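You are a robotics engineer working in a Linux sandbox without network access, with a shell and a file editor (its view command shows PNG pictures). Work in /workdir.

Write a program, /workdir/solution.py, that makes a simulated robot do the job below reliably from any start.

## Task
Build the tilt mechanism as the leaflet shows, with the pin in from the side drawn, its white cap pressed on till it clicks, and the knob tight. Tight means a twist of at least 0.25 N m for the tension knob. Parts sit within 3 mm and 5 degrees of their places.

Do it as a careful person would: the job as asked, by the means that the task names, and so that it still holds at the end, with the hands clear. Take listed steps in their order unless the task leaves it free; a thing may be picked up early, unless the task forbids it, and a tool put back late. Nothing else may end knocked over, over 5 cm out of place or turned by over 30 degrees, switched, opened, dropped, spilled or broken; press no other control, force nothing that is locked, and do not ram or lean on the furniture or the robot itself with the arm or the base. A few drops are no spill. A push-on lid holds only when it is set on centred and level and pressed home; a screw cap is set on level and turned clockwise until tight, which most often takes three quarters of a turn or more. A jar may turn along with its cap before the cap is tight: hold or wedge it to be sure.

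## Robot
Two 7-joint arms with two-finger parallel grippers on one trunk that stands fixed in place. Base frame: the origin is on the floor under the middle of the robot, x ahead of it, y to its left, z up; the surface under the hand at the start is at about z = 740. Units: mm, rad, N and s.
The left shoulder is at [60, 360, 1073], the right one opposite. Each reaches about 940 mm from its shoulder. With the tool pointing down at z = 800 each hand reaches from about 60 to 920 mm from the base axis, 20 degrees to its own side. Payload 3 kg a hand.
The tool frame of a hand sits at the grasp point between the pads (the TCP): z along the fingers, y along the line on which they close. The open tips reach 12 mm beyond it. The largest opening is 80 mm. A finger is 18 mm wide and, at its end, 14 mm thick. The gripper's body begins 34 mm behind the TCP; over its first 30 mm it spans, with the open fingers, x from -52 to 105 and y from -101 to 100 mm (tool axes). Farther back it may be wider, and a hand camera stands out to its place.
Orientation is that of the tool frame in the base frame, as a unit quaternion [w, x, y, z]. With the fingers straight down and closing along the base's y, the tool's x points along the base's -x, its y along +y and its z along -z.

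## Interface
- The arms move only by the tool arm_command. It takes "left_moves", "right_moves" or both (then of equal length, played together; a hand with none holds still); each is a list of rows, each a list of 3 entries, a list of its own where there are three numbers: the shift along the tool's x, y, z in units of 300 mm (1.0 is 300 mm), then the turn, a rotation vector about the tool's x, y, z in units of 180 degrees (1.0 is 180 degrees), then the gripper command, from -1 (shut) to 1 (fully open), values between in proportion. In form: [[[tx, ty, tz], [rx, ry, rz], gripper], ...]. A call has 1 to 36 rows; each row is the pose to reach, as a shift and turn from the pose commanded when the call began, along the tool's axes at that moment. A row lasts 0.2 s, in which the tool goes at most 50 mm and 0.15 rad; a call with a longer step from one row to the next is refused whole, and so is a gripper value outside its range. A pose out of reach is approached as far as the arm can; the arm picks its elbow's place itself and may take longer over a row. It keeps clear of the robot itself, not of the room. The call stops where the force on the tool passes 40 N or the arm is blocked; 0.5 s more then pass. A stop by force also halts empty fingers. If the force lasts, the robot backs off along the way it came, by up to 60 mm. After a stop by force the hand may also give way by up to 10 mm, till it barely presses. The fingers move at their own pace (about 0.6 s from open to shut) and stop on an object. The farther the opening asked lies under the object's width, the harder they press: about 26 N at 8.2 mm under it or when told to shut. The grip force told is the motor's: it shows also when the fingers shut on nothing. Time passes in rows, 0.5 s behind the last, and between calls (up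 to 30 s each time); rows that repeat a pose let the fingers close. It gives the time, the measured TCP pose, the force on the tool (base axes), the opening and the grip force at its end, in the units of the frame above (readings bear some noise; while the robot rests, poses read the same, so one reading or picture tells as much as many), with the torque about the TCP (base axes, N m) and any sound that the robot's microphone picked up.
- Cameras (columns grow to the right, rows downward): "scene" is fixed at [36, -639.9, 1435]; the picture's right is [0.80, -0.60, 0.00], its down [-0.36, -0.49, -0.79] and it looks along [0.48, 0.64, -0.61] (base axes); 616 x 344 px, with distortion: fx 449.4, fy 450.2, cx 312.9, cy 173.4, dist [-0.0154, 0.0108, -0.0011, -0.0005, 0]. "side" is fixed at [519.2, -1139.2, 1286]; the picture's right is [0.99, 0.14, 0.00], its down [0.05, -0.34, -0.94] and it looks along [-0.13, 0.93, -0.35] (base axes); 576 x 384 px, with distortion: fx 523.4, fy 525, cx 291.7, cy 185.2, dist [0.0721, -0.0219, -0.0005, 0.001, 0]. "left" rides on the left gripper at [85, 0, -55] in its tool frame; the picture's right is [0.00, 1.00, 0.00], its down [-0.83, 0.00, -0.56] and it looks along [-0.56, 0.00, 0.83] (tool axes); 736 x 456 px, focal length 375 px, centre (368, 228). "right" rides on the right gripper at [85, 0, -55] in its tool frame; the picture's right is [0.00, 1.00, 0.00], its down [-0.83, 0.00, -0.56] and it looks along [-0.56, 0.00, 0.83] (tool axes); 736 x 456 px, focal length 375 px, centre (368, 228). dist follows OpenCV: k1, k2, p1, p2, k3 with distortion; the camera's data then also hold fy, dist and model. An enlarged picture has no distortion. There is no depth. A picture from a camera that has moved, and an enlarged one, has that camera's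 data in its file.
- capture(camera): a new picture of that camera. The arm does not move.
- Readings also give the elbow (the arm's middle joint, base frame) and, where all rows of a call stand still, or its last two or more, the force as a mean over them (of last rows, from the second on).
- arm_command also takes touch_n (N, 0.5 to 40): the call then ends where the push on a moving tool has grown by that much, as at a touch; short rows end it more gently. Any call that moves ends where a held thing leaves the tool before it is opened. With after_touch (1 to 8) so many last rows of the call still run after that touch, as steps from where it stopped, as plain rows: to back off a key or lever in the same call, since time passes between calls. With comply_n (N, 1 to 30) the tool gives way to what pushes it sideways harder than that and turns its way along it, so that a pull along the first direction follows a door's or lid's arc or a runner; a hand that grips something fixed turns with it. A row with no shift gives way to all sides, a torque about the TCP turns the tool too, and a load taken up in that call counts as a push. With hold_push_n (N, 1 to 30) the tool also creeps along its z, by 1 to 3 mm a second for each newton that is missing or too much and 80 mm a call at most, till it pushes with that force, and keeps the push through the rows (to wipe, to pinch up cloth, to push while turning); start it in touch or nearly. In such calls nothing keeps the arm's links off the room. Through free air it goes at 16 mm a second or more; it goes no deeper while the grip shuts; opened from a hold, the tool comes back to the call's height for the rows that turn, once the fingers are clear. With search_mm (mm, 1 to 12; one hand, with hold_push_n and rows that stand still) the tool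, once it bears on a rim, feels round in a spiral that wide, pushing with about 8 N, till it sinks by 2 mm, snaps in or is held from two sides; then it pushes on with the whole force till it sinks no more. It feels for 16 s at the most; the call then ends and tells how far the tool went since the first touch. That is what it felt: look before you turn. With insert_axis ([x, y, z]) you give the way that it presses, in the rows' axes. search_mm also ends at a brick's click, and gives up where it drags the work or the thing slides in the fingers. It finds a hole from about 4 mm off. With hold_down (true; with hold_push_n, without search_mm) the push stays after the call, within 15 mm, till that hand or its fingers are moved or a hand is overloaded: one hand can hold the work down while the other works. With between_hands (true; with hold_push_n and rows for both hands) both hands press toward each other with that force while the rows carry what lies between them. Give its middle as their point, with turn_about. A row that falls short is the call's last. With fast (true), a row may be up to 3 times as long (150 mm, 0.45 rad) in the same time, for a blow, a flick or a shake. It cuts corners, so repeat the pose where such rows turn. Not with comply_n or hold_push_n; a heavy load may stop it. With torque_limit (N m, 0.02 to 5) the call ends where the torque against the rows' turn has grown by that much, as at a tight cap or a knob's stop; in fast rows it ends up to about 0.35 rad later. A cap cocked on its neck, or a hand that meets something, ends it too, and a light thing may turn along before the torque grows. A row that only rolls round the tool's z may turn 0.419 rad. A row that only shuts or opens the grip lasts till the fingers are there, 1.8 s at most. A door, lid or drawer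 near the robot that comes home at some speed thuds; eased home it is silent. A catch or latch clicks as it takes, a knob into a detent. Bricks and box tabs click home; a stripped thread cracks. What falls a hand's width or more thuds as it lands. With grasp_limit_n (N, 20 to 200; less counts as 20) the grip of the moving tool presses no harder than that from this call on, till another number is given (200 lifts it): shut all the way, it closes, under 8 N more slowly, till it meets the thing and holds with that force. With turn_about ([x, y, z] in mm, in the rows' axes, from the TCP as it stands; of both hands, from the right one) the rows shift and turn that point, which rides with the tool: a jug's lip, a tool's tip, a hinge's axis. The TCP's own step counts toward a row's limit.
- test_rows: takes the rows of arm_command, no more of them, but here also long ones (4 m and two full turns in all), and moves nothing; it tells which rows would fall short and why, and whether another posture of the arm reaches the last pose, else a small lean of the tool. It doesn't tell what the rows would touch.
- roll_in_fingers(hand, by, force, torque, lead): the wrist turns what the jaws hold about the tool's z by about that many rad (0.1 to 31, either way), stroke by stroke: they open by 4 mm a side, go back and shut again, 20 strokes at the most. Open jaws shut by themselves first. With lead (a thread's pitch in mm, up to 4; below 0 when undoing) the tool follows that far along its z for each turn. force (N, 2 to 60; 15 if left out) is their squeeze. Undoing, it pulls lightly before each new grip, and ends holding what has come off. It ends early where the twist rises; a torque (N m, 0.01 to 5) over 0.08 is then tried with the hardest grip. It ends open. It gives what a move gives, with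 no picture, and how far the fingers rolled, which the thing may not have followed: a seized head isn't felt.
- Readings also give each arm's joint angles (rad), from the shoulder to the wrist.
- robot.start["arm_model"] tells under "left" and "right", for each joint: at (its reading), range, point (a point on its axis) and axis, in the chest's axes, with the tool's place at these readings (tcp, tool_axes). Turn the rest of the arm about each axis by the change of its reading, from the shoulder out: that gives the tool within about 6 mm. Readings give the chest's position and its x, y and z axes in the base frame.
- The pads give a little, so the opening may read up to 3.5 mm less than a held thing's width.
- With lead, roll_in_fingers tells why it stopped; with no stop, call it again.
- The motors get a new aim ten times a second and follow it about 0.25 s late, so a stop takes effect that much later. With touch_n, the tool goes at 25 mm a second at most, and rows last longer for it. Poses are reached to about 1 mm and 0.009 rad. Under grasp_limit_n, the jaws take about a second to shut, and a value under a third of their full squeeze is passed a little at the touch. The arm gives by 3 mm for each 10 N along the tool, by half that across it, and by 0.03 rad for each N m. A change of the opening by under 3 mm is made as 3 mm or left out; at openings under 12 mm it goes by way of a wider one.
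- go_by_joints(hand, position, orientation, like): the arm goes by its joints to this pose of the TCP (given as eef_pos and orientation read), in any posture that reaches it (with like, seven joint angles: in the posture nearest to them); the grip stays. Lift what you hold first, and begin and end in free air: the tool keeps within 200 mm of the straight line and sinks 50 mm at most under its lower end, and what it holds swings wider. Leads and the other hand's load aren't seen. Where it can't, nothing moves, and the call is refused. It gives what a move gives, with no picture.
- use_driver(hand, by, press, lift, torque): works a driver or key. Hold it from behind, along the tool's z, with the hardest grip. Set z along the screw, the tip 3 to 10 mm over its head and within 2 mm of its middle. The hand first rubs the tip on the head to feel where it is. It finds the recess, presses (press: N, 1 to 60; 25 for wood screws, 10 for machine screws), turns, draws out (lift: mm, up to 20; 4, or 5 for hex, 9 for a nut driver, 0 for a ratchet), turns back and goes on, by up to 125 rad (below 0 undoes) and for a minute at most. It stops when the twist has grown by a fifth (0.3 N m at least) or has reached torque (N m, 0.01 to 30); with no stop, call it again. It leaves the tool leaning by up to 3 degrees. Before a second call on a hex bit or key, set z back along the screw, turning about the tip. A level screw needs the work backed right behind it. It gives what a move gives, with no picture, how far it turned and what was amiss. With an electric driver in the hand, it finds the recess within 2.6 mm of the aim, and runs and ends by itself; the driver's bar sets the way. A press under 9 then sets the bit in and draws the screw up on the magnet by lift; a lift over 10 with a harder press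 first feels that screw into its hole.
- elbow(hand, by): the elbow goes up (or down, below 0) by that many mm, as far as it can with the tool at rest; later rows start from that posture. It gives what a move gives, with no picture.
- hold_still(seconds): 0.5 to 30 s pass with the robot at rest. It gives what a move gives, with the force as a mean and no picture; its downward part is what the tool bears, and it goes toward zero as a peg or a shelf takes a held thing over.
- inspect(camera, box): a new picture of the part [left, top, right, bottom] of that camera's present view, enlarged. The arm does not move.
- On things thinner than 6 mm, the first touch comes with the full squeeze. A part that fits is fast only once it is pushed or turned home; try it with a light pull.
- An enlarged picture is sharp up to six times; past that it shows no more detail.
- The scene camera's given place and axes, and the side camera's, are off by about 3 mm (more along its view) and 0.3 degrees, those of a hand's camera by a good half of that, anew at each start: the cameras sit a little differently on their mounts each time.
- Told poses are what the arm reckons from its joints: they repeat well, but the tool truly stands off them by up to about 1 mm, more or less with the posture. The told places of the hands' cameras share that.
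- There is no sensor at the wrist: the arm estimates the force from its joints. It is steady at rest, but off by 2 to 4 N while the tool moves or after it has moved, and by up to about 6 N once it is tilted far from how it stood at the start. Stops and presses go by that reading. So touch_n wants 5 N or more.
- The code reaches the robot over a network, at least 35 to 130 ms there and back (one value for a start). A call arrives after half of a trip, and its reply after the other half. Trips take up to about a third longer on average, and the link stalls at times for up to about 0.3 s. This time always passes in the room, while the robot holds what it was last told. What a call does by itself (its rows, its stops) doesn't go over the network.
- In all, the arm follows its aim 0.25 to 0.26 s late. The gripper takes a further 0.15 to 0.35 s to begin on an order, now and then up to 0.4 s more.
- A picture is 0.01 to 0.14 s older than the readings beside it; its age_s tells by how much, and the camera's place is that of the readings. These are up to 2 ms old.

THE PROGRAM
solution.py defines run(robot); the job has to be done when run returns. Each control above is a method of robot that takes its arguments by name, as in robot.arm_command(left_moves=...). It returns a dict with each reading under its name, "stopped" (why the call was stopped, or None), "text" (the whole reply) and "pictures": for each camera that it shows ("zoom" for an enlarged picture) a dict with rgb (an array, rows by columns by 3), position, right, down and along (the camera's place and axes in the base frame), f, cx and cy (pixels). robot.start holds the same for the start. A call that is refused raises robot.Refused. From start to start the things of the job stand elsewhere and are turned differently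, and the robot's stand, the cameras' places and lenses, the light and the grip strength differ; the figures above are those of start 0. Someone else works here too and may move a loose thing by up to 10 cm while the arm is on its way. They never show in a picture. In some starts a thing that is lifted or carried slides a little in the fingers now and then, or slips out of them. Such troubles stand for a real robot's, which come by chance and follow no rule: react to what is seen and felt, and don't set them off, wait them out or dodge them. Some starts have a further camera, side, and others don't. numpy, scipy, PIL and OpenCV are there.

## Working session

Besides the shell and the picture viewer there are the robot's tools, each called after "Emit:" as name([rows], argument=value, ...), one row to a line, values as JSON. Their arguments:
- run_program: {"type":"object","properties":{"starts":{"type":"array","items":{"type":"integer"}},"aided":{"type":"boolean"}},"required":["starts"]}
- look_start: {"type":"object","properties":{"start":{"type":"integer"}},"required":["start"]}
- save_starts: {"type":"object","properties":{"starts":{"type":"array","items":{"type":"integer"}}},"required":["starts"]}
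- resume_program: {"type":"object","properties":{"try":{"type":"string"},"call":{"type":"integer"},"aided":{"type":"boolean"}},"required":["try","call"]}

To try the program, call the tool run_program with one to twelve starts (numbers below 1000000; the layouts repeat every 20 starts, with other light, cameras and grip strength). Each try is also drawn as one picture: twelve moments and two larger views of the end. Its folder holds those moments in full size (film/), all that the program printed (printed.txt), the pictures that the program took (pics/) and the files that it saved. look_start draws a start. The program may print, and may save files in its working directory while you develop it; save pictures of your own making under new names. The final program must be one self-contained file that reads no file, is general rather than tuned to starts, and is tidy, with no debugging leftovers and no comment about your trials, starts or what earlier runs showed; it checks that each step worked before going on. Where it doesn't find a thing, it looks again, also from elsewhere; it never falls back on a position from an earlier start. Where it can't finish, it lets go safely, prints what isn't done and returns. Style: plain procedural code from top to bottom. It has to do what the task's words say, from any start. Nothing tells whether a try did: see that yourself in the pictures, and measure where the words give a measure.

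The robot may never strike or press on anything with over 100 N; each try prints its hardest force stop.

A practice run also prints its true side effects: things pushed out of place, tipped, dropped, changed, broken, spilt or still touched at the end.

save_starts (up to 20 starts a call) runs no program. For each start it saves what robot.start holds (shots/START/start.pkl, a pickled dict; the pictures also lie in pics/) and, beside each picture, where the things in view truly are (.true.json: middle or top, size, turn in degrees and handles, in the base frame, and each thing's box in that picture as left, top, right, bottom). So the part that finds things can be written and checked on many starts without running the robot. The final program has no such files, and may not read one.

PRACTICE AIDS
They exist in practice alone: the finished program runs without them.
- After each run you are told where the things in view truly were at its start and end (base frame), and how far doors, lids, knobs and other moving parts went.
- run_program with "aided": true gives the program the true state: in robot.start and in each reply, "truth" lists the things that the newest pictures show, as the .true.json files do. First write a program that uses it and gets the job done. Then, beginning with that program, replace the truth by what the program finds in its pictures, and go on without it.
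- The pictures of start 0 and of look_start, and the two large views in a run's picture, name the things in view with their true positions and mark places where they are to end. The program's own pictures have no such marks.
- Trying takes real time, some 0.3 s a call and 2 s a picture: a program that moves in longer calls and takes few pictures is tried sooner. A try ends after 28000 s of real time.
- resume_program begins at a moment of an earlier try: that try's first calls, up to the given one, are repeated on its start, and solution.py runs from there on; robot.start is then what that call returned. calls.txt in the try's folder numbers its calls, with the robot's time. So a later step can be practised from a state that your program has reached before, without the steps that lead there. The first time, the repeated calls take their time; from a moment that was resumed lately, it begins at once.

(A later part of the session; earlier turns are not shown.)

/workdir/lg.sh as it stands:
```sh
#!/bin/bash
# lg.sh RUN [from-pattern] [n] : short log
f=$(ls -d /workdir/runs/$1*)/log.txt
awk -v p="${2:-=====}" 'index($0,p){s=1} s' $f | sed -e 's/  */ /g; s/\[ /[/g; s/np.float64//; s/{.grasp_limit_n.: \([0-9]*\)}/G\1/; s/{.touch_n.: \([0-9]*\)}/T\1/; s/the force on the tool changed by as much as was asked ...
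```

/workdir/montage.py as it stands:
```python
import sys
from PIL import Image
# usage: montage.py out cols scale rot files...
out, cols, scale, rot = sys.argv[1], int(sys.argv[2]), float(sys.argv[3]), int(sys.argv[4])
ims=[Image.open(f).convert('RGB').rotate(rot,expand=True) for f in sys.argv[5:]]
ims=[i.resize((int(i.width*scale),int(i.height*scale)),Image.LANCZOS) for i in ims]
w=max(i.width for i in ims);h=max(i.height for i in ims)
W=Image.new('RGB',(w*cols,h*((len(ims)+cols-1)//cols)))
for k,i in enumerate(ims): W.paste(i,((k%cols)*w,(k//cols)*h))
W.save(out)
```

Emit:
run_program(starts=[100,101,104,106])

```text
start 100: the program ran to its end; ended at 722 s after 497 calls; force stops 1, the hardest at 40 N; side effects: none; picture: runs/025_start100/film.png
truly, at the start (base frame, mm): seat plate middle [492.0, 1.0, 791.0], turned -99.0 degrees; rubber stop middle [307.0, -68.0, 745.0], turned 96.0 degrees; rubber stop middle [265.0, 106.0, 745.0], turned 160.0 degrees; rocker housing middle [405.0, 204.0, 770.0], turned 107.0 degrees; pivot pin middle [444.0, 352.0, 770.0], turned 0.0 degrees; spring cup middle [405.0, -213.0, 745.0], turned 73.0 degrees; tilt spring middle [482.0, -213.0, 760.0], turned 103.0 degrees; spring cover middle [559.0, -184.0, 753.0], turned -147.0 degrees; pin cap middle [357.0, -140.0, 769.0], turned 180.0 degrees; tension knob middle [453.0, -303.0, 754.0], turned 151.0 degrees; leaflet middle [733.0, 52.0, 873.0], turned -90.0 degrees; masking tape middle [825.0, -390.0, 752.0], turned -90.0 degrees
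truly, at the end (base frame, mm): seat plate middle [528.0, 73.0, 791.0], turned -91.0 degrees; rubber stop middle [462.0, 75.0, 752.0], turned 124.0 degrees; rocker housing middle [534.0, 74.0, 787.0], turned -91.0 degrees; pivot pin middle [528.0, 75.0, 770.0], turned -1.0 degrees; spring cup middle [578.0, 73.0, 790.0], turned 102.0 degrees; tilt spring middle [579.0, 73.0, 808.0], turned 134.0 degrees; spring cover middle [578.0, 73.0, 817.0], turned -135.0 degrees; pin cap middle [528.0, 34.0, 770.0], turned 179.0 degrees; tension knob middle [578.0, 73.0, 844.0], turned 111.0 degrees; masking tape middle [825.0, -390.0, 752.0], turned -90.0 degrees; folding rule middle [845.0, 460.0, 757.0], turned -80.0 degrees
the first rubber stop: the plate is not where it was
putting the cap on: the fingers missed the cap
putting the cap on: the fingers missed the cap
The tilt mechanism is built.

start 101: the program ran to its end; ended at 675 s after 464 calls; force stops 0; side effects: none; picture: runs/025_start101/film.png
truly, at the start (base frame, mm): seat plate middle [518.0, 115.0, 791.0], turned 14.0 degrees; rubber stop middle [432.0, 471.0, 745.0], turned -79.0 degrees; rubber stop middle [460.0, 373.0, 745.0], turned -99.0 degrees; rocker housing middle [688.0, 368.0, 770.0], turned 28.0 degrees; pivot pin middle [544.0, 402.0, 770.0], turned 0.0 degrees; spring cup middle [529.0, -71.0, 745.0], turned -143.0 degrees; tilt spring middle [402.0, -84.0, 760.0], turned 25.0 degrees; spring cover middle [540.0, -257.0, 753.0], turned 57.0 degrees; pin cap middle [457.0, -90.0, 769.0], turned 180.0 degrees; tension knob middle [631.0, -118.0, 754.0], turned -170.0 degrees; leaflet middle [870.0, -1.0, 873.0], turned -90.0 degrees
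truly, at the end (base frame, mm): seat plate middle [596.0, 91.0, 791.0], turned -92.0 degrees; rubber stop middle [675.0, 87.0, 752.0], turned -50.0 degrees; rubber stop middle [530.0, 94.0, 752.0], turned 2.0 degrees; rocker housing middle [602.0, 90.0, 787.0], turned -93.0 degrees; pivot pin middle [596.0, 93.0, 770.0], turned -2.0 degrees; spring cup middle [646.0, 89.0, 790.0], turned -123.0 degrees; tilt spring middle [646.0, 89.0, 808.0], turned 78.0 degrees; spring cover middle [646.0, 90.0, 817.0], turned 70.0 degrees; pin cap middle [594.0, 52.0, 770.0], turned 178.0 degrees; tension knob middle [646.0, 89.0, 844.0], turned -57.0 degrees
the cup: the cup has slipped out of the fingers
the cover: the cover has slipped out of the fingers
The tilt mechanism is built.

start 104: the program ran to its end; ended at 69 s after 84 calls; force stops 1, the hardest at 40 N; side effects: tm plate is still touched; picture: runs/025_start104/film.png
truly, at the start (base frame, mm): seat plate middle [545.0, 152.0, 791.0], turned -54.0 degrees; rubber stop middle [552.0, 304.0, 745.0], turned 141.0 degrees; rubber stop middle [467.0, 323.0, 745.0], turned -180.0 degrees; rocker housing middle [724.0, 412.0, 770.0], turned -38.0 degrees; pivot pin middle [595.0, 452.0, 770.0], turned 0.0 degrees; spring cup middle [699.0, -73.0, 745.0], turned -109.0 degrees; tilt spring middle [595.0, -104.0, 760.0], turned 123.0 degrees; spring cover middle [723.0, -178.0, 753.0], turned 172.0 degrees; pin cap middle [507.0, -40.0, 769.0], turned 180.0 degrees; tension knob middle [548.0, -256.0, 754.0], turned -159.0 degrees; leaflet middle [892.0, 4.0, 873.0], turned -92.0 degrees
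truly, at the end (base frame, mm): seat plate middle [540.0, 149.0, 883.0], turned -53.0 degrees; rubber stop middle [552.0, 304.0, 745.0], turned 141.0 degrees; rubber stop middle [467.0, 323.0, 745.0], turned -180.0 degrees; rocker housing middle [724.0, 412.0, 770.0], turned -38.0 degrees; pivot pin middle [595.0, 452.0, 770.0], turned 0.0 degrees; spring cup middle [699.0, -73.0, 745.0], turned -109.0 degrees; tilt spring middle [595.0, -104.0, 760.0], turned 123.0 degrees; spring cover middle [723.0, -178.0, 753.0], turned 172.0 degrees; pin cap middle [507.0, -40.0, 769.0], turned 180.0 degrees; tension knob middle [548.0, -256.0, 754.0], turned -159.0 degrees; leaflet middle [892.0, 4.0, 873.0], turned -92.0 degrees
placing the plate: the plate can't be made out in the fingers
placing the plate: the plate can't be made out in the fingers
placing the plate: the plate can't be made out in the fingers
placing the plate: the plate can't be made out in the fingers
leaving: the plate can't be made out in the fingers
leaving: the plate can't be made out in the fingers
leaving: the plate can't be made out in the fingers
leaving: the plate can't be made out in the fingers
Not done: placing the plate, the first rubber stop, the second rubber stop, the housing, the pin, putting the cap on, pressing the cap home, the cup, the spring, the cover, starting the knob, tightening the knob

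start 106: the program ran to its end; ended at 235 s after 214 calls; force stops 0; side effects: none; picture: runs/025_start106/film.png
truly, at the start (base frame, mm): seat plate middle [421.0, -86.0, 791.0], turned -122.0 degrees; rubber stop middle [531.0, 292.0, 745.0], turned -7.0 degrees; rubber stop middle [372.0, 167.0, 745.0], turned -29.0 degrees; rocker housing middle [495.0, 132.0, 770.0], turned -105.0 degrees; pivot pin middle [444.0, 252.0, 770.0], turned 0.0 degrees; spring cup middle [509.0, -306.0, 745.0], turned -158.0 degrees; tilt spring middle [310.0, -278.0, 760.0], turned 174.0 degrees; spring cover middle [602.0, -218.0, 753.0], turned -93.0 degrees; pin cap middle [357.0, -240.0, 769.0], turned 180.0 degrees; tension knob middle [497.0, -385.0, 754.0], turned -140.0 degrees; leaflet middle [782.0, -44.0, 873.0], turned -102.0 degrees; folding rule middle [845.0, 360.0, 757.0], turned -80.0 degrees; masking tape middle [825.0, -490.0, 752.0], turned -90.0 degrees
truly, at the end (base frame, mm): seat plate middle [493.0, -62.0, 791.0], turned -90.0 degrees; rubber stop middle [572.0, -62.0, 752.0], turned 52.0 degrees; rubber stop middle [427.0, -62.0, 752.0], turned -134.0 degrees; rocker housing middle [500.0, -62.0, 787.0], turned -90.0 degrees; pivot pin middle [493.0, -61.0, 770.0], turned 0.0 degrees; spring cup middle [509.0, -306.0, 745.0], turned -158.0 degrees; tilt spring middle [310.0, -278.0, 760.0], turned 174.0 degrees; spring cover middle [602.0, -218.0, 753.0], turned -93.0 degrees; pin cap middle [357.0, -240.0, 769.0], turned 179.0 degrees; tension knob middle [497.0, -385.0, 754.0], turned -140.0 degrees; masking tape middle [825.0, -490.0, 752.0], turned -90.0 degrees; folding rule middle [845.0, 360.0, 757.0],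 turned -80.0 degrees
putting the cap on: something is in the way of the cap
putting the cap on: the left hand can't bring the cap to its place
putting the cap on: the left hand can't bring the cap to its place
putting the cap on: the left hand can't bring the cap to its place
Not done: putting the cap on, pressing the cap home, the cup, the spring, the cover, starting the knob, tightening the knob
```

```bash
cd /workdir; ./lg.sh 025_start104 "===== placing" 32; echo; ./lg.sh 025_start106 "===== putting" 48
```

```text
===== placing the plate after call 30
 plan plate ('left', (1.52), array([543.21, 152.15, 744.28]), 'gap 99.4', 'tilt 0.00')
 [31 t=18] r 4 [541.4 -240.7 1049.7] yaw 0 F [-1.1 -1.3 -2.1] o 80.1 g 0.1 
 [32 t=20] l 7 [531.7 143.2 865.8] yaw 37 F [-1.1 0.8 1.1] o 80.1 g 0.1 
 see 019 l plate 0.86 [0.86, 0.68] at [544.34 151.76 743.31] yaw 36.5 moved [0.67 -0.99 -0.96 0.04 0.22 -0.01] 
 plan plate ('left', (1.05), array([544.34, 151.76, 743.31]), 'gap 99.3', 'tilt 0.00')
 [35 t=22] l 2 [531.6 143. 866. ] yaw 36 F [-2. 0.9 -0.2] o 74.1 g 0.1 G200 
 [36 t=25] l 4 [531.8 143.3 804.8] yaw 36 F [-0.1 0.4 -0.7] o 74.1 g 0.1 T12 
 see 020 l plate 0.92 at [544.61 151.88 743.56] yaw 36.5 moved [0.29 -0.06 0.25 0.02 0.19 -0. ] 
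 [38 t=27] l 3 [532.2 142.4 776.8] yaw 36 F [-0.3 2.6 1. ] o 74.1 g 0.0 T8 
 [39 t=28] l 2 [532.4 142.4 776.8] yaw 36 F [-1.6 1.9 0.7] o 63.9 g 0.1 G200 
 [40 t=30] l 2 [532.3 142.5 776.7] yaw 36 F [-0.5 1.5 -0.5] o 60.0 g 18.5 G20 
 [41 t=31] l 2 [531.7 142.8 776.8] yaw 37 F [-2.5 1.3 -0.4] o 60.0 g 37.5 G200 stops so far: 1, the hardest at 40 N | stopped in row 2 (left hand): the force on the tool 
 [42 t=33] l 1 [531.8 141.4 791.2] yaw 36 F [0.4 1.3 -9.4] o 60.0 g 36.9 stops so far: 1, the hardest at 40 N
 [43 t=36] l 7 [576.2 96.8 793.9] yaw 1 F [-3.1 3.5 -0.4] o 61.2 g 33.3 stops so far: 1, the hardest at 40 N
 see 021 l plate 0.25 at [591.49 95.86 760.01] yaw 1.1 moved [-0.45 -0.7 -0.63 -1.49 -0.8 0.44] 
 see 022 l plate 0.31 at [589.43 95.26 756.97] yaw 3.6 moved [-2.11 -0.48 -3.03 0.65 -4.75 2.41] 
!!!!! SETBACK the plate can't be made out in the fingers
 [46 t=38] l 3 [575.4 97.6 881.9] yaw 0 F [-0.5 2. -7.5] o 59.7 g 36.9 stops so far: 1, the hardest at 40 N
 [47 t=40] r 2 [540.6 -240.2 1049.5] yaw 0 F [-1. -0.8 -3.6] o 80.1 g 0.0 G200 stops so far: 1, the hardest at 40 N
 [48 t=42] l 7 [575.9 97.4 794.6] yaw 0 F [-4. 2.1 2.6] o 59.7 g 37.1 stops so far: 1, the hardest at 40 N
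 [49 t=43] l 1 [576. 97.2 794.3] yaw 0 F [-4.3 3.5 9. ] o 59.7 g 36.8 stops so far: 1, the hardest at 40 N
 see 023 l plate 0.25 at [592.33 98.02 761.43] yaw 0.4 moved [0.41 1.15 0.3 1.34 0.42 0.29] 
 see 024 l plate 0.28 at [596.18 101.44 758.71] yaw 2.4 moved [3.88 3.32 -2.79 0.68 -2.52 2.13] 
!!!!! SETBACK the plate can't be made out in the fingers
 [52 t=45] l 3 [575.1 98. 876.4] yaw 0 F [-0.3 2. -9.7] o 59.7 g 37.0 stops so far: 1, the hardest at 40 N
 [53 t=46] l 1 [576.3 97.4 886.1] yaw 0 F [-1.9 0.6 -8.8] o 59.7 g 36.9 stops so far: 1, the hardest at 40 N
 [54 t=47] r 2 [540.4 -240.2 1049.5] yaw 0 F [-0.7 -1.1 -2.5] o 80.1 g 0.0 G200 stops so far: 1, the hardest at 40 N
 [55 t=49] l 7 [576.8 96. 793.7] yaw 0 F [-2.7 -0.5 2. ] o 59.7 g 37.1 stops so far: 1, the hardest at 40 N
 [56 t=50] l 1 [576.8 96.3 793.6] yaw 0 F [3.8 -5.3 4.7] o 59.7 g 37.2 stops so far: 1, the hardest at 40 N
 see 025 l plate 0.26 at [595.56 97.03 756.74] yaw -0.7 moved [2.67 1.13 -3.78 -1.3 0.18 -0.75] 
 see 026 l plate 0.34 at [598.53 96.13 752.18] yaw 0.4 moved [2.95 -0.76 -4.6 -0.03 -0.51 1.02] 

===== putting the cap on after call 176
 plan cap None
 plan cap None
 plan cap None
 plan cap None
 plan cap None
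 plan cap None
 plan cap ('right', (12.89), array([332., -62., 740.]), 'gap 0.0', 'tilt 0.33')
 plan cap ('left', (23.41), array([357.04, -230.98, 769.83]), 'gap 0.6', 'tilt 0.33')
 [177 t=180] l 1 [492.1 -19.2 866.1] yaw -91 F [1.1 0.8 -1.1] o 80.0 g 0.0 
 [178 t=183] l 14 [415.7 -145.6 866.4] yaw 168 F [1.8 0.1 -0.2] o 80.0 g 0.0 
 [179 t=186] l 11 [357.4 -245.6 865.8] yaw 89 F [1.7 -0.1 0.6] o 80.0 g 0.1 
 [180 t=187] l 3 [357.7 -245.2 950.9] yaw 90 F [0.4 0.2 0.9] o 80.0 g 0.1 
 [181 t=189] l go_by_joints [357.9 -245.6 951. ] yaw 89 F [-0.4 0.9 0. ] o 80.0 g 0.1 
 [182 t=191] l 5 [357.8 -244.7 866.3] yaw 90 F [0.6 1.2 2. ] o 80.0 g 0.1 
 see 070 l cap 0.86 [0.86, 0.5, 0.58, 0.51] at [355.54 -230.8 768.61] yaw 89.5 moved [0.17 1.5 -1.22 -0. 0.02 -0.07] 
 see 071 l cap 0.42 [0.4, 0.21, 0.42, 0.23] at [434.17 217.34 771.28] yaw 172.5 moved [-18.33 -2.66 2.28 0.04 0. 172.53] 
 see 072 l cap 0.38 [0.35, 0.24, 0.38, 0.22] at [437.22 286.33 768.1 ] yaw 172.4 moved [-15.28 3.33 -0.9 -0.02 0. 172.45] 
 see 073 l cup 0.36 at [297.84 -264.84 740.82] yaw 0.0 moved [0.84 -1.84 0.82 0.14 0.26 0. ] 
 see 074 l spring 0.84 [0.81, 0.6, 0.83, 0.8, 0.84, 0.84, 0.8, 0.84] at [307.94 -276.38 739.08] yaw -176.6 moved [-1.06 -1.38 -0.92 -0.25 0.29 -176.59] 
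 plan cap ('left', (23.32), array([355.54, -230.8 , 768.61]), 'gap 0.0', 'tilt 0.33')
 [189 t=194] l 2 [357.2 -245.2 866.7] yaw 90 F [0.2 0.9 1.4] o 31.5 g 0.1 G200 
 [190 t=197] l 4 [355.4 -245.3 805.6] yaw 90 F [0.7 0.1 1.7] o 31.5 g 0.0 T12 
 see 075 l cap 0.92 at [355.69 -230.52 768.26] yaw 89.5 moved [0.28 -0.14 -0.35 -0. -0.08 -0.03] 
 [192 t=199] l 3 [355.6 -245. 776.8] yaw 90 F [0.2 -0.1 2.7] o 31.5 g 0.1 T8 
 [193 t=200] l 2 [355.6 -244.9 776.9] yaw 90 F [0.4 -0.1 2.8] o 21.4 g 0.0 G200 
 [194 t=202] l 2 [355.7 -245. 777. ] yaw 90 F [0.2 -0.1 2.4] o 17.2 g 17.2 G20 
 [195 t=203] l 3 [355.6 -244.7 869.1] yaw 89 F [1.1 0.1 1.1] o 17.2 g 17.6 
 [196 t=205] l 5 [331.5 -76.5 869.5] yaw 90 F [-0.2 -0.5 0.5] o 17.2 g 17.8 
 see 076 l cap 0.96 at [331.03 -61.95 861.01] yaw 89.8 moved [0.08 0.27 0.25 -0. 0.25 -0.47] 
 [198 t=210] l 6 [332.8 -76.6 756.3] yaw 91 F [0. 1.3 3.9] o 17.2 g 17.3 T12 
 [199 t=211] l 2 [332.7 -76.7 756.2] yaw 91 F [0.2 -0.8 1.9] o 17.2 g 17.5 T8 stopped in row 2 (left hand): TOUCH
!!!!! SETBACK something is in the way of the cap
 [200 t=212] l 3 [332.6 -76.5 869.5] yaw 91 F [0.9 -1. 0.2] o 17.2 g 17.6 
 [201 t=213] r 2 [539.7 -442.2 1049.8] yaw -0 F [0. 0.4 -1.4] o 80.0 g 0.0 G200 
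!!!!! SETBACK the left hand can't bring the cap to its place
 [202 t=214] r 2 [539.7 -442.2 1049.8] yaw -0 F [0. 0.4 -1.4] o 80.0 g 0.1 G200 
!!!!! SETBACK the left hand can't bring the cap to its place
 [203 t=215] r 2 [539.7 -442.2 1049.8] yaw -0 F [0. 0.4 -1.3] o 80.0 g 0.1 G200 
!!!!! SETBACK the left hand can't bring the cap to its place
 [204 t=216] r 2 [539.7 -442.2 1049.8] yaw -0 F [0. 0.4 -1.4] o 80.0 g 0.1 G200 
===== leaving after call 204
 [205 t=218] l 5 [356. -245.1 869.5] yaw 90 F [2. 1.3 1. ] o 17.2 g 17.4 
 see 077 l cap 0.95 at [354.64 -230.49 861.23] yaw 89.6 moved [0. 0.94 0.14 0. -0.71 0.16] 
 [207 t=222] l 5 [356.8 -245.4 785.1] yaw 90 F [0.9 -0.2 1.8] o 17.2 g 17.6 T12 
 [208 t=223] l 2 [356.8 -245.5 776.4] yaw 90 F [-0.8 0.8 3.8] o 17.2 g 17.6 T8 
 [209 t=224] l 2 [357.3 -245.4 776.3] yaw 90 F [0.3 0.7 4.4] o 29.0 g 0.1 G200 
 [210 t=225] l 3 [356.7 -245.3 830.5] yaw 90 F [0.4 0.3 0.6] o 29.1 g 0.0 
```

```bash
cd /workdir && python montage.py /tmp/m.png 2 0.9 0 runs/025_start104/fit_0{20,21,23,25}.jpg runs/025_start104/film/11*; ./lg.sh 025_start100 "===== placing" 42; ./lg.sh 025_start100 "===== putting" 42
```

```text
===== placing the plate after call 43
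 plan plate ('left', (1.45), array([490.65, 0.53, 743.3 ]), 'gap 89.2', 'tilt 0.00')
 [44 t=25] r 5 [539.7 -339.3 1050.1] yaw -0 F [-1.1 1.1 0. ] o 79.9 g 0.0 
 [45 t=28] l 9 [477.2 2.7 865.9] yaw -9 F [1.4 0.9 1.8] o 79.9 g 0.1 
 see 027 l plate 0.80 [0.8, 0.63] at [491.83 1.32 743.02] yaw -9.5 moved [1.04 0.98 -0.28 -0.02 -0.17 -0.13] 
 plan plate ('left', (0.83), array([491.83, 1.32, 743.02]), 'gap 90.0', 'tilt 0.00')
 [48 t=31] l 2 [477.1 2.9 866. ] yaw -9 F [0.9 0.7 0.9] o 73.9 g 0.0 G200 
 [49 t=34] l 4 [476.5 3. 804.5] yaw -9 F [1.5 0.7 0.7] o 73.9 g 0.0 T12 
 see 028 l plate 0.81 at [491.68 1.35 743.18] yaw -9.4 moved [-0.16 -0. 0.16 -0.01 0. 0.02] 
 [51 t=36] l 3 [476.4 4. 776.1] yaw -9 F [1.5 1.5 2.2] o 73.9 g 0.0 T8 
 [52 t=37] l 2 [477. 3.7 776.5] yaw -10 F [1.5 0.8 0.8] o 64.0 g 0.0 G200 
 [53 t=39] l 2 [476.9 3.7 776.5] yaw -9 F [1.1 0.2 0.7] o 60.1 g 16.4 G20 
 [54 t=40] l 2 [476.7 4. 776.5] yaw -9 F [2.6 1. 0.3] o 60.1 g 27.0 G200 
 [55 t=41] l 1 [476.2 4.5 787.7] yaw -9 F [-0.4 0.1 -10. ] o 60.1 g 26.7 
 [56 t=42] l 3 [474.4 39.1 792.6] yaw -0 F [0.6 0.3 -8.2] o 60.1 g 27.2 
 see 029 l plate 0.78 at [489.21 39.41 759.53] yaw -0.3 moved [-0.47 0.7 0.22 0.15 0.02 0.04] 
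 [58 t=44] l 1 [474.1 40. 784.2] yaw 0 F [-0.3 0.1 -7.8] o 60.1 g 27.5 T12 
 [59 t=45] l 2 [473.8 39.9 776.3] yaw 0 F [1.1 0.5 -6.5] o 60.1 g 26.8 T8 stopped in row 2 (left hand): TOUCH
 [60 t=46] l 2 [474.6 39.7 776.3] yaw 0 F [0.3 1.1 0.4] o 71.9 g 0.0 G200 
 [61 t=47] l 3 [474.7 40.6 832.6] yaw 0 F [0.7 2.2 -0.1] o 71.9 g 0.0 
 see 030 l plate 0.86 at [488.96 40.26 742.7 ] yaw 0.2 moved [0.35 -0.1 -0.3 -0.04 0.09 -0.06] 
===== the first rubber stop after call 62
 plan stop ('left', (3.88), array([263.78, 105.85, 739.55]), 'gap 44.4', 'tilt 0.18')
 [63 t=50] l 1 [474.4 39.8 866.3] yaw 0 F [0.8 0.4 0.4] o 79.9 g 0.1 
 [64 t=53] l 13 [263.7 105.6 866. ] yaw -90 F [1.3 -1.1 0.8] o 79.9 g 0.0 
 see 031 l stop 0.90 at [263.7 106.61 739.61] yaw -0.0 moved [-0.08 0.76 0.07 -0.07 0.05 0. ] 
 plan stop ('left', (3.95), array([263.7 , 106.61, 739.61]), 'gap 52.7', 'tilt 0.18')
 [67 t=56] l 2 [263.7 105.6 866. ] yaw -90 F [1.2 -1.2 1. ] o 38.3 g 0.1 G200 
 [68 t=60] l 5 [263.8 106.5 783.2] yaw -105 F [-0.1 0.4 0.5] o 38.3 g 0.1 T12 
 see 032 l stop 0.90 at [263.94 107.07 739.58] yaw -0.0 moved [0.24 0.46 -0.03 0.02 0.04 0. ] 
 [70 t=62] l 3 [264. 106.7 754.4] yaw -105 F [0.5 1.5 1.1] o 38.3 g 0.1 T8 
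 [71 t=63] l 2 [264. 106.7 754.4] yaw -105 F [0.6 1.5 1.2] o 28.1 g 0.0 G200 
 [72 t=64] l 2 [264. 107.2 754.4] yaw -105 F [0.4 1.4 0.9] o 21.8 g 16.9 G20 
 [73 t=65] l 3 [263.7 107.9 866.6] yaw -105 F [2.6 0.8 0.8] o 21.8 g 17.2 
 [74 t=69] l 14 [547.5 43.4 866.8] yaw -7 F [-0.2 0.9 1. ] o 21.8 g 16.7 
 [75 t=70] l 1 [568.5 40.1 867.7] yaw 0 F [-0.5 0.2 2.3] o 21.8 g 17.1 
 see 033 l plate 0.18 at [488.78 38.45 743.49] yaw -0.9 moved [-0.18 -1.81 0.79 0.07 0.01 -1.03] 
 see 034 l plate 0.19 at [486.09 38.08 741.79] yaw -0.5 moved [-2.87 -2.18 -0.92 0.29 0.01 -0.65] 
!!!!! SETBACK the plate is not where it was
 [78 t=71] r 2 [539.9 -339.8 1050. ] yaw -0 F [-2.4 0.2 -0.1] o 79.9 g 0.1 G200 
 [79 t=72] l 5 [568.8 41.3 1059.4] yaw 0 F [0.3 0.5 0.3] o 21.8 g 17.0 
 [80 t=73] r 1 [539.7 -339.6 1059.8] yaw -0 F [-1.4 0.3 -0.9] o 79.9 g 0.0 
===== putting the cap on after call 214
 plan cap ('right', (12.52), array([355.84, -130.24, 770.76]), 'gap 0.6', 'tilt 0.33')
 [215 t=230] l 1 [525.8 115.3 866.2] yaw -91 F [1.4 1.4 0.5] o 29.0 g 0.1 
 [216 t=233] l 13 [539. 419.9 1050.1] yaw 0 F [0.8 -0.6 2. ] o 29.0 g 0.0 
 [217 t=236] r 13 [354.8 -144.9 865.9] yaw 90 F [-0.3 0.8 -0.6] o 79.9 g 0.1 
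 see 080 r cap 0.95 [0.95, 0.39, 0.66, 0.32] at [357.52 -132.04 768.53] yaw 89.5 moved [-1.78 -1.7 -2.23 0. 0.01 0.18] 
 see 081 r cap 0.52 [0.43, 0.29, 0.52, 0.27] at [434.46 311.85 769.45] yaw 172.1 moved [-18.04 -4.15 0.45 0.01 -0. 172.09] 
 see 082 r cap 0.45 [0.45, 0.18, 0.39, 0.19] at [454.89 382.27 767.8 ] yaw -8.5 moved [2.39 3.27 -1.2 -0. 0.02 -8.47] 
 plan cap ('right', (12.29), array([357.52, -132.04, 768.53]), 'gap 0.0', 'tilt 0.33')
 [222 t=239] r 2 [354.9 -145. 865.9] yaw 89 F [-0.2 0.9 -0.5] o 32.3 g 0.0 G200 
 [223 t=242] r 4 [356.7 -147.3 805.3] yaw 89 F [-1.6 0.7 2. ] o 32.3 g 0.1 T12 
 see 083 r cap 0.89 at [357.69 -131.37 767.98] yaw 89.6 moved [0.67 -0.17 -0.54 -0. -0.09 0.08] 
 [225 t=244] r 3 [356.7 -146.2 776.5] yaw 89 F [-0.8 0.4 2. ] o 32.3 g 0.2 T8 
 [226 t=246] r 2 [355.2 -146.4 776.4] yaw 90 F [-8.3 -0.7 2. ] o 25.7 g 16.3 G200 
 [227 t=247] r 2 [355.2 -146.4 776.4] yaw 90 F [-7.5 -0.5 3.3] o 25.7 g 16.2 G20 
 [228 t=249] r 2 [355.2 -146.4 776.4] yaw 90 F [-1.5 1. 1.3] o 31.7 g 0.0 G200 
!!!!! SETBACK the fingers missed the cap
 [229 t=250] l 2 [538.7 419.8 1050.4] yaw 0 F [0.3 0.3 1. ] o 29.0 g 0.0 G200 
 [230 t=250] r 2 [355.2 -146.4 776.4] yaw 90 F [-1.4 0.8 1.3] o 31.7 g 0.0 G200 
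 [231 t=252] r 3 [355.9 -146.1 866.2] yaw 90 F [-1.1 1.1 2.5] o 31.7 g 0.1 
 plan cap ('right', (12.29), array([357.52, -132.04, 768.53]), 'gap 0.0', 'tilt 0.33')
 [232 t=253] r 1 [358.1 -146.4 865.6] yaw 90 F [-0.7 0.2 2. ] o 79.9 g 0.1 
 see 084 r cap 0.94 [0.94, 0.5, 0.65, 0.49] at [357.41 -132.05 768.71] yaw 89.6 moved [-0.01 0.11 0.18 -0. 0.03 0.07] 
 see 085 r cap 0.51 [0.38, 0.3, 0.51, 0.25] at [434.86 315.37 768.85] yaw 172.6 moved [-17.64 -6.63 -0.15 -0.03 0. 172.61] 
 see 086 r cap 0.33 [0.33, 0.23, 0.32, 0.25] at [455.7 389.77 770.63] yaw -7.5 moved [0.2 1.77 1.63 0. -0.01 -7.55] 
 plan cap ('right', (12.29), array([357.41, -132.05, 768.71]), 'gap 0.0', 'tilt 0.33')
 [237 t=256] r 2 [358.2 -146.4 865.6] yaw 90 F [-0.6 0.2 1.9] o 31.7 g 0.1 G200 
 [238 t=259] r 4 [357.3 -146.2 805.2] yaw 90 F [-0.3 0.1 1.7] o 31.7 g 0.1 T12 
 see 087 r cap 0.92 at [357.48 -131.96 768.23] yaw 89.5 moved [0.1 -0.07 -0.48 0. -0.08 -0.07] 
 [240 t=261] r 3 [357.4 -146.8 776.4] yaw 89 F [-0.8 0.2 1.7] o 31.7 g 0.0 T8 
 [241 t=262] r 2 [354.8 -146.9 776.4] yaw 90 F [-1.5 0.1 1.7] o 25.7 g 11.3 G200 stops so far: 1, the hardest at 40 N | stopped in row 1 (right hand): the force on the to
 [242 t=263] r 2 [354.8 -146.8 776.4] yaw 90 F [-0.1 0.2 2.5] o 25.7 g 19.0 G20 stops so far: 1, the hardest at 40 N | stopped in row 2 (right hand): the held thing left 
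 [243 t=264] r 2 [354.9 -146.9 776.4] yaw 90 F [-0.7 0.4 1.8] o 31.7 g 0.1 G200 stops so far: 1, the hardest at 40 N
!!!!! SETBACK the fingers missed the cap
 [244 t=265] l 2 [538.7 419.8 1050.4] yaw 0 F [1.3 0.5 1.6] o 29.0 g 0.0 G200 stops so far: 1, the hardest at 40 N
 [245 t=266] r 2 [354.9 -146.9 776.4] yaw 90 F [-0.9 0.4 1.7] o 31.7 g 0.0 G200 stops so far: 1, the hardest at 40 N
 [246 t=267] r 3 [354.8 -147.1 865.9] yaw 90 F [-0.4 0.8 0.1] o 31.7 g 0.1 stops so far: 1, the hardest at 40 N
 plan cap ('right', (12.29), array([357.41, -132.05, 768.71]), 'gap 0.0', 'tilt 0.33')
 [247 t=269] r 1 [357.2 -146.1 866.3] yaw 90 F [0.5 0.9 1.1] o 79.9 g 0.2 stops so far: 1, the hardest at 40 N
 see 088 r cap 0.94 [0.94, 0.52, 0.66, 0.49] at [357.45 -132. 768.69] yaw 89.6 moved [0.06 -0.04 -0.01 0. 0.02 -0.02] 
 see 089 r cap 0.59 [0.39, 0.26, 0.59, 0.24] at [434.6 312.74 768.27] yaw 172.4 moved [-17.9 -6.26 -0.73 0.08 0. 172.37] 
 see 090 r cap 0.39 [0.39, 0.21, 0.34, 0.2] at [455.48 387.52 771.1 ] yaw -7.8 moved [-0.02 2.52 2.1 0. -0.1 -7.82] 
```

View /tmp/m.png

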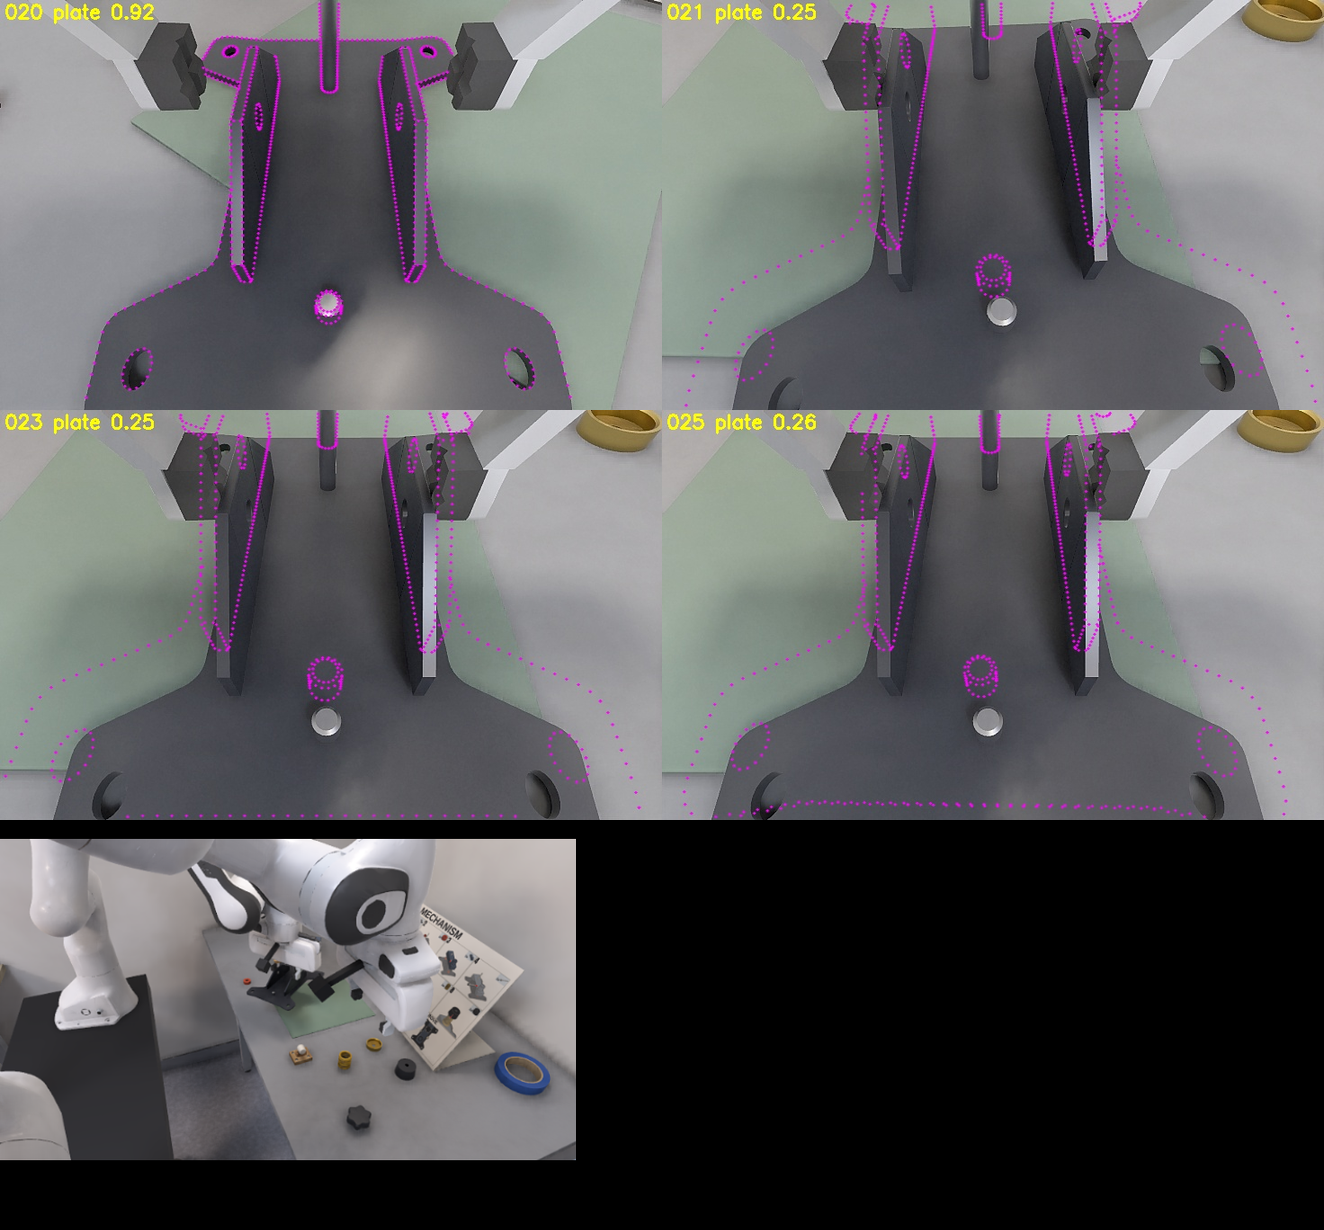

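```bash
cd /workdir && grep -n "SETBACK" runs/025_start101/log.txt; W=230 ./lg.sh 025_start101 "===== the cup" 34;  W=230 ./lg.sh 025_start101 "===== the cover" 34; grep -h "see.* moved" runs/025_start10[0146]/log.txt | awk '{print}' | grep -v "plate" | awk '{ if ($5<0.7 && $5>0.45) print }' | cut -c1-150 | head -30
```

```text
248:!!!!! SETBACK the cup has slipped out of the fingers
313:!!!!! SETBACK the cover has slipped out of the fingers
===== the cup after call 219
 plan cup ('right', (3.37), array([529.95, -71.45, 739.41]), 'gap 20.6', 'tilt 0.00')
 [220 t=247] l 13 [538.7 467.9 1050.8] yaw 0 F [-1. 0.3 0.6] o 0.0 g 25.6 
 [221 t=249] r 7 [529.3 -71. 867.4] yaw 45 F [0.4 -0.3 0.5] o 80.0 g 0.1 
 see 078 r cup 0.91 at [529. -69.45 740.26] yaw 0.0 moved [-0.96 1.99 0.85 0.18 -0.06 -0. ] 
 plan cup ('right', (3.42), array([529. , -69.45, 740.26]), 'gap 21.4', 'tilt 0.00')
 [224 t=251] r 2 [529.7 -71. 867.1] yaw 45 F [0.2 -0.9 0.1] o 54.0 g 0.1 G200 
 [225 t=255] r 5 [528.8 -69.4 783.4] yaw 45 F [-0.7 0.2 1. ] o 54.0 g 0.1 T12 
 see 079 r cup 0.96 at [529.09 -69.94 740.25] yaw 0.0 moved [0.09 -0.49 -0.01 0.25 -0.02 0. ] 
 [227 t=257] r 3 [529.4 -69.7 755.5] yaw 45 F [0.3 0.3 1. ] o 54.0 g 0.1 T8 
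 [228 t=258] r 2 [529.4 -69.7 755.4] yaw 45 F [0.4 0.2 1. ] o 44.0 g 0.1 G200 
 [229 t=260] r 2 [529.5 -69.7 755.5] yaw 45 F [0. 0.6 0.4] o 39.0 g 18.5 G20 
 [230 t=261] r 3 [529.1 -69.6 865.9] yaw 45 F [0.5 0.6 1.1] o 21.8 g 0.3 stopped in row 3 (right hand): the held thing left the tool; the commanded pose is now the measured one
!!!!! SETBACK the cup has slipped out of the fingers
 [231 t=262] l 2 [539.1 467.6 1050.7] yaw 0 F [-0.7 0.2 0.3] o 0.0 g 26.0 G200 
 [232 t=263] r 2 [529.2 -69.8 865.7] yaw 45 F [0.6 -0.1 0.2] o 0.0 g 22.1 G200 
 [233 t=264] l 1 [538.7 466.9 1060.4] yaw 0 F [-0.2 0.3 -0.5] o 0.0 g 25.6 
 [234 t=265] r 5 [528.7 -69. 1058.8] yaw 45 F [0.3 -0.2 -1.1] o 0.0 g 22.4 
 [235 t=267] l 8 [620.6 189.6 1060.8] yaw 0 F [-0.4 1.4 1.3] o 0.0 g 25.8 
 [235 t=267] r 8 [619.7 -189.3 1060.4] yaw -0 F [2.2 0.5 1. ] o 0.0 g 22.1 
 see 080 l cup 0.94 at [530.96 -72.51 739.46] yaw 0.0 moved [-0.04 1.49 -0.54 -0.14 -0.12 0. ] 
 plan cup ('right', (3.83), array([530.96, -72.51, 739.46]), 'gap 20.6', 'tilt 0.00')
 [239 t=271] l 8 [539.4 468.6 1050.3] yaw 0 F [0.5 -0.4 -0.5] o 0.0 g 26.0 
 [240 t=274] r 7 [530.4 -72.7 866.1] yaw 45 F [-0.8 -1.7 0.5] o 79.7 g 0.0 
 see 081 r cup 0.93 at [529.86 -71.01 740.52] yaw -0.0 moved [-1.1 1.5 1.05 0.23 -0.09 0. ] 
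 plan cup ('right', (3.41), array([529.86, -71.01, 740.52]), 'gap 21.7', 'tilt 0.00')
 [243 t=276] r 2 [530.6 -72.7 866.4] yaw 45 F [-0.7 -1.6 0.6] o 53.8 g 0.0 G200 
 [244 t=280] r 5 [529.4 -70.9 783.4] yaw 45 F [0.6 -0.5 -0.3] o 53.8 g 0.1 T12 
 see 082 r cup 0.95 at [530.08 -71.5 740.19] yaw -0.0 moved [0.22 -0.49 -0.33 0.26 -0.05 0. ] 
 [246 t=281] r 3 [529.6 -71.1 755.4] yaw 45 F [-1.1 0.8 -0.1] o 53.8 g 0.0 T8 
 [247 t=283] r 2 [530. -71.4 755.4] yaw 45 F [-1.1 -0.6 -0.7] o 43.7 g 0.0 G200 
 [248 t=284] r 2 [529.9 -71.4 755.4] yaw 45 F [-1.2 -0.5 -0.7] o 38.4 g 19.4 G20 
 [249 t=285] r 3 [529.8 -71.2 867.3] yaw 45 F [1.2 -0.5 -0.8] o 38.4 g 19.4 
 [250 t=288] r 5 [644.9 86.9 867.7] yaw 75 F [-1.2 -0.2 0.2] o 38.2 g 18.0 
===== the cover after call 278
 plan cover ('right', (1.74), array([541.48, -255.12, 741. ]), 'gap 92.2', 'tilt 0.00')
 [279 t=323] r 9 [541.3 -254. 866.3] yaw 60 F [-1.2 0.3 0.5] o 79.6 g 0.2 
 see 093 r cover 0.95 at [540.04 -255.87 740.48] yaw -0.0 moved [-1.44 -0.75 -0.51 0.3 0. 0. ] 
 see 094 r knob 0.31 [0.24, 0.22, 0.31] at [621.54 -132.43 741.41] yaw 42.7 moved [0.54 -1.43 1.41 -0.28 -0.06 42.72] 
 plan cover ('right', (1.78), array([540.04, -255.87, 740.48]), 'gap 92.6', 'tilt 0.00')
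 [283 t=326] r 2 [540.5 -255.3 866.7] yaw 60 F [0.6 0.5 0.8] o 58.6 g 0.0 G200 
 [284 t=330] r 4 [540.1 -256.2 790.6] yaw 60 F [-1. -0.5 0.5] o 58.6 g 0.0 T12 
 see 095 r cover 0.98 at [539.81 -255.89 740.54] yaw -0.0 moved [-0.24 -0.03 0.06 0.33 -0.01 -0. ] 
 [286 t=332] r 3 [539. -255.4 762.9] yaw 60 F [0.8 0.6 -0.6] o 58.6 g 0.1 T8 
 [287 t=333] r 2 [539.2 -255.9 762.7] yaw 60 F [0.6 -0.2 -0.3] o 48.6 g 0.1 G200 
 [288 t=334] r 2 [539.2 -255.9 762.6] yaw 60 F [0.6 -0.2 -0.4] o 45.6 g 18.7 G20 
 [289 t=336] r 3 [538.9 -255.6 873.6] yaw 60 F [-0.1 -0.9 -0.9] o 45.6 g 18.8 
 [290 t=337] r 9 [578. -128.3 874.1] yaw 66 F [-0.9 -0.6 -0.6] o 22.9 g 0.0 heard: thud | stopped in row 4 (right hand): the held thing left the tool; the commanded pose is now the measured one
!!!!! SETBACK the cover has slipped out of the fingers
 [291 t=338] l 2 [539.4 468.3 1050.4] yaw 0 F [-0.2 1.1 0. ] o 0.0 g 26.1 G200 
 [292 t=339] r 2 [578. -128.2 874.1] yaw 66 F [-0.8 -0.5 0.1] o 0.0 g 8.3 G200 
 [293 t=340] l 1 [539. 468.3 1060.2] yaw 0 F [-0.2 2. 0.1] o 0.0 g 26.0 
 [294 t=341] r 5 [577.8 -127.7 1060.5] yaw 66 F [-1.5 0.3 -0.5] o 0.0 g 7.7 
 [295 t=344] l 10 [619.9 190.7 1060.4] yaw 0 F [0.1 1.5 1.4] o 0.0 g 25.5 
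 [295 t=344] r 10 [620.3 -189.9 1060.2] yaw -0 F [0.9 -0.3 0.4] o 0.0 g 8.5 
 see 096 r knob 0.15 [0.15, 0.15, 0.14] at [556.04 -196.66 739.12] yaw 20.5 moved [-1.96 0.34 -0.88 -0.01 0.01 20.48] 
 see 097 r cover 0.84 at [555.94 -196.09 740.97] yaw -0.0 moved [-2.06 0.91 0.97 0.35 -0.35 0. ] 
 plan cover ('right', (2.03), array([555.94, -196.09, 740.97]), 'gap 48.4', 'tilt 0.00')
 [300 t=348] l 8 [539.3 467.7 1050.1] yaw -0 F [1.1 0.8 -0.4] o 0.0 g 26.1 
 [301 t=350] r 9 [556.2 -195.9 866.1] yaw 60 F [-0.5 0.7 0.7] o 79.7 g 0.1 
 see 098 r cover 0.94 at [553.91 -197.84 740.05] yaw -0.0 moved [-2.03 -1.75 -0.92 0.26 0.05 -0. ] 
 plan cover ('right', (1.73), array([553.91, -197.84, 740.05]), 'gap 48.7', 'tilt 0.00')
 [304 t=352] r 2 [555.7 -196.7 865.9] yaw 60 F [0.4 -2.1 -0.8] o 58.7 g 0.1 G200 
 [305 t=356] r 4 [554. -197.6 790.1] yaw 60 F [0.4 0.8 0.3] o 58.7 g 0.1 T12 
 see 099 r cover 0.98 at [554.55 -197.82 740.28] yaw -0.0 moved [0.64 0.02 0.23 0.32 -0.05 -0. ] 
 [307 t=358] r 3 [554.3 -197.3 761.5] yaw 60 F [-1.2 0.2 -0.9] o 58.7 g 0.0 T8 
 [308 t=359] r 2 [554.6 -197.8 762.1] yaw 60 F [0.8 1. 0.7] o 48.7 g 0.1 G200 
 [309 t=360] r 2 [554.6 -197.8 762. ] yaw 60 F [0.9 0.9 0.7] o 45.8 g 18.8 G20 
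   see 006 r cover 0.68  at [ 560.21 -183.2   740.54] yaw -0.0 moved [-0.79  1.8   0.54  0.02 -0.05  0.  ] 
   see 021 l housing 0.47 [0.47, 0.41] at [381.64 197.08 739.31] yaw 16.7 moved [-2.56  0.46 -0.69  0.33 -0.04  0.68] 
   see 059 l housing 0.67 [0.67, 0.52] at [309.52  39.45 739.76] yaw 91.1 moved [-1.25 -0.72 -0.24 -0.09  0.03 -0.11] 
   see 081 r cap 0.52 [0.43, 0.29, 0.52, 0.27] at [434.46 311.85 769.45] yaw 172.1 moved [-18.04  -4.15   0.45   0.01  -0.   172.09] 
   see 085 r cap 0.51 [0.38, 0.3, 0.51, 0.25] at [434.86 315.37 768.85] yaw 172.6 moved [-17.64  -6.63  -0.15  -0.03   0.   172.61] 
   see 089 r cap 0.59 [0.39, 0.26, 0.59, 0.24] at [434.6  312.74 768.27] yaw 172.4 moved [-17.9   -6.26  -0.73   0.08   0.   172.37] 
   see 126 r knob 0.67 [0.67, 0.33, 0.31] at [577.46  72.73 832.9 ] yaw -77.7 moved [ 1.05  0.44 -0.66  0.02 -0.07  0.1 ] [ 50.03  -0.07  90.59  -0.03
   see 005 l knob 0.67 [0.22, 0.21, 0.67] at [ 631.99 -118.54  739.86] yaw 40.2 moved [ 1.99 -2.54 -0.14 -0.18 -0.12 40.21] 
   see 105 r knob 0.67  at [ 630.8  -116.64  740.59] yaw 40.0 moved [-0.13 -0.    0.38  0.15 -0.31  0.01] 
```

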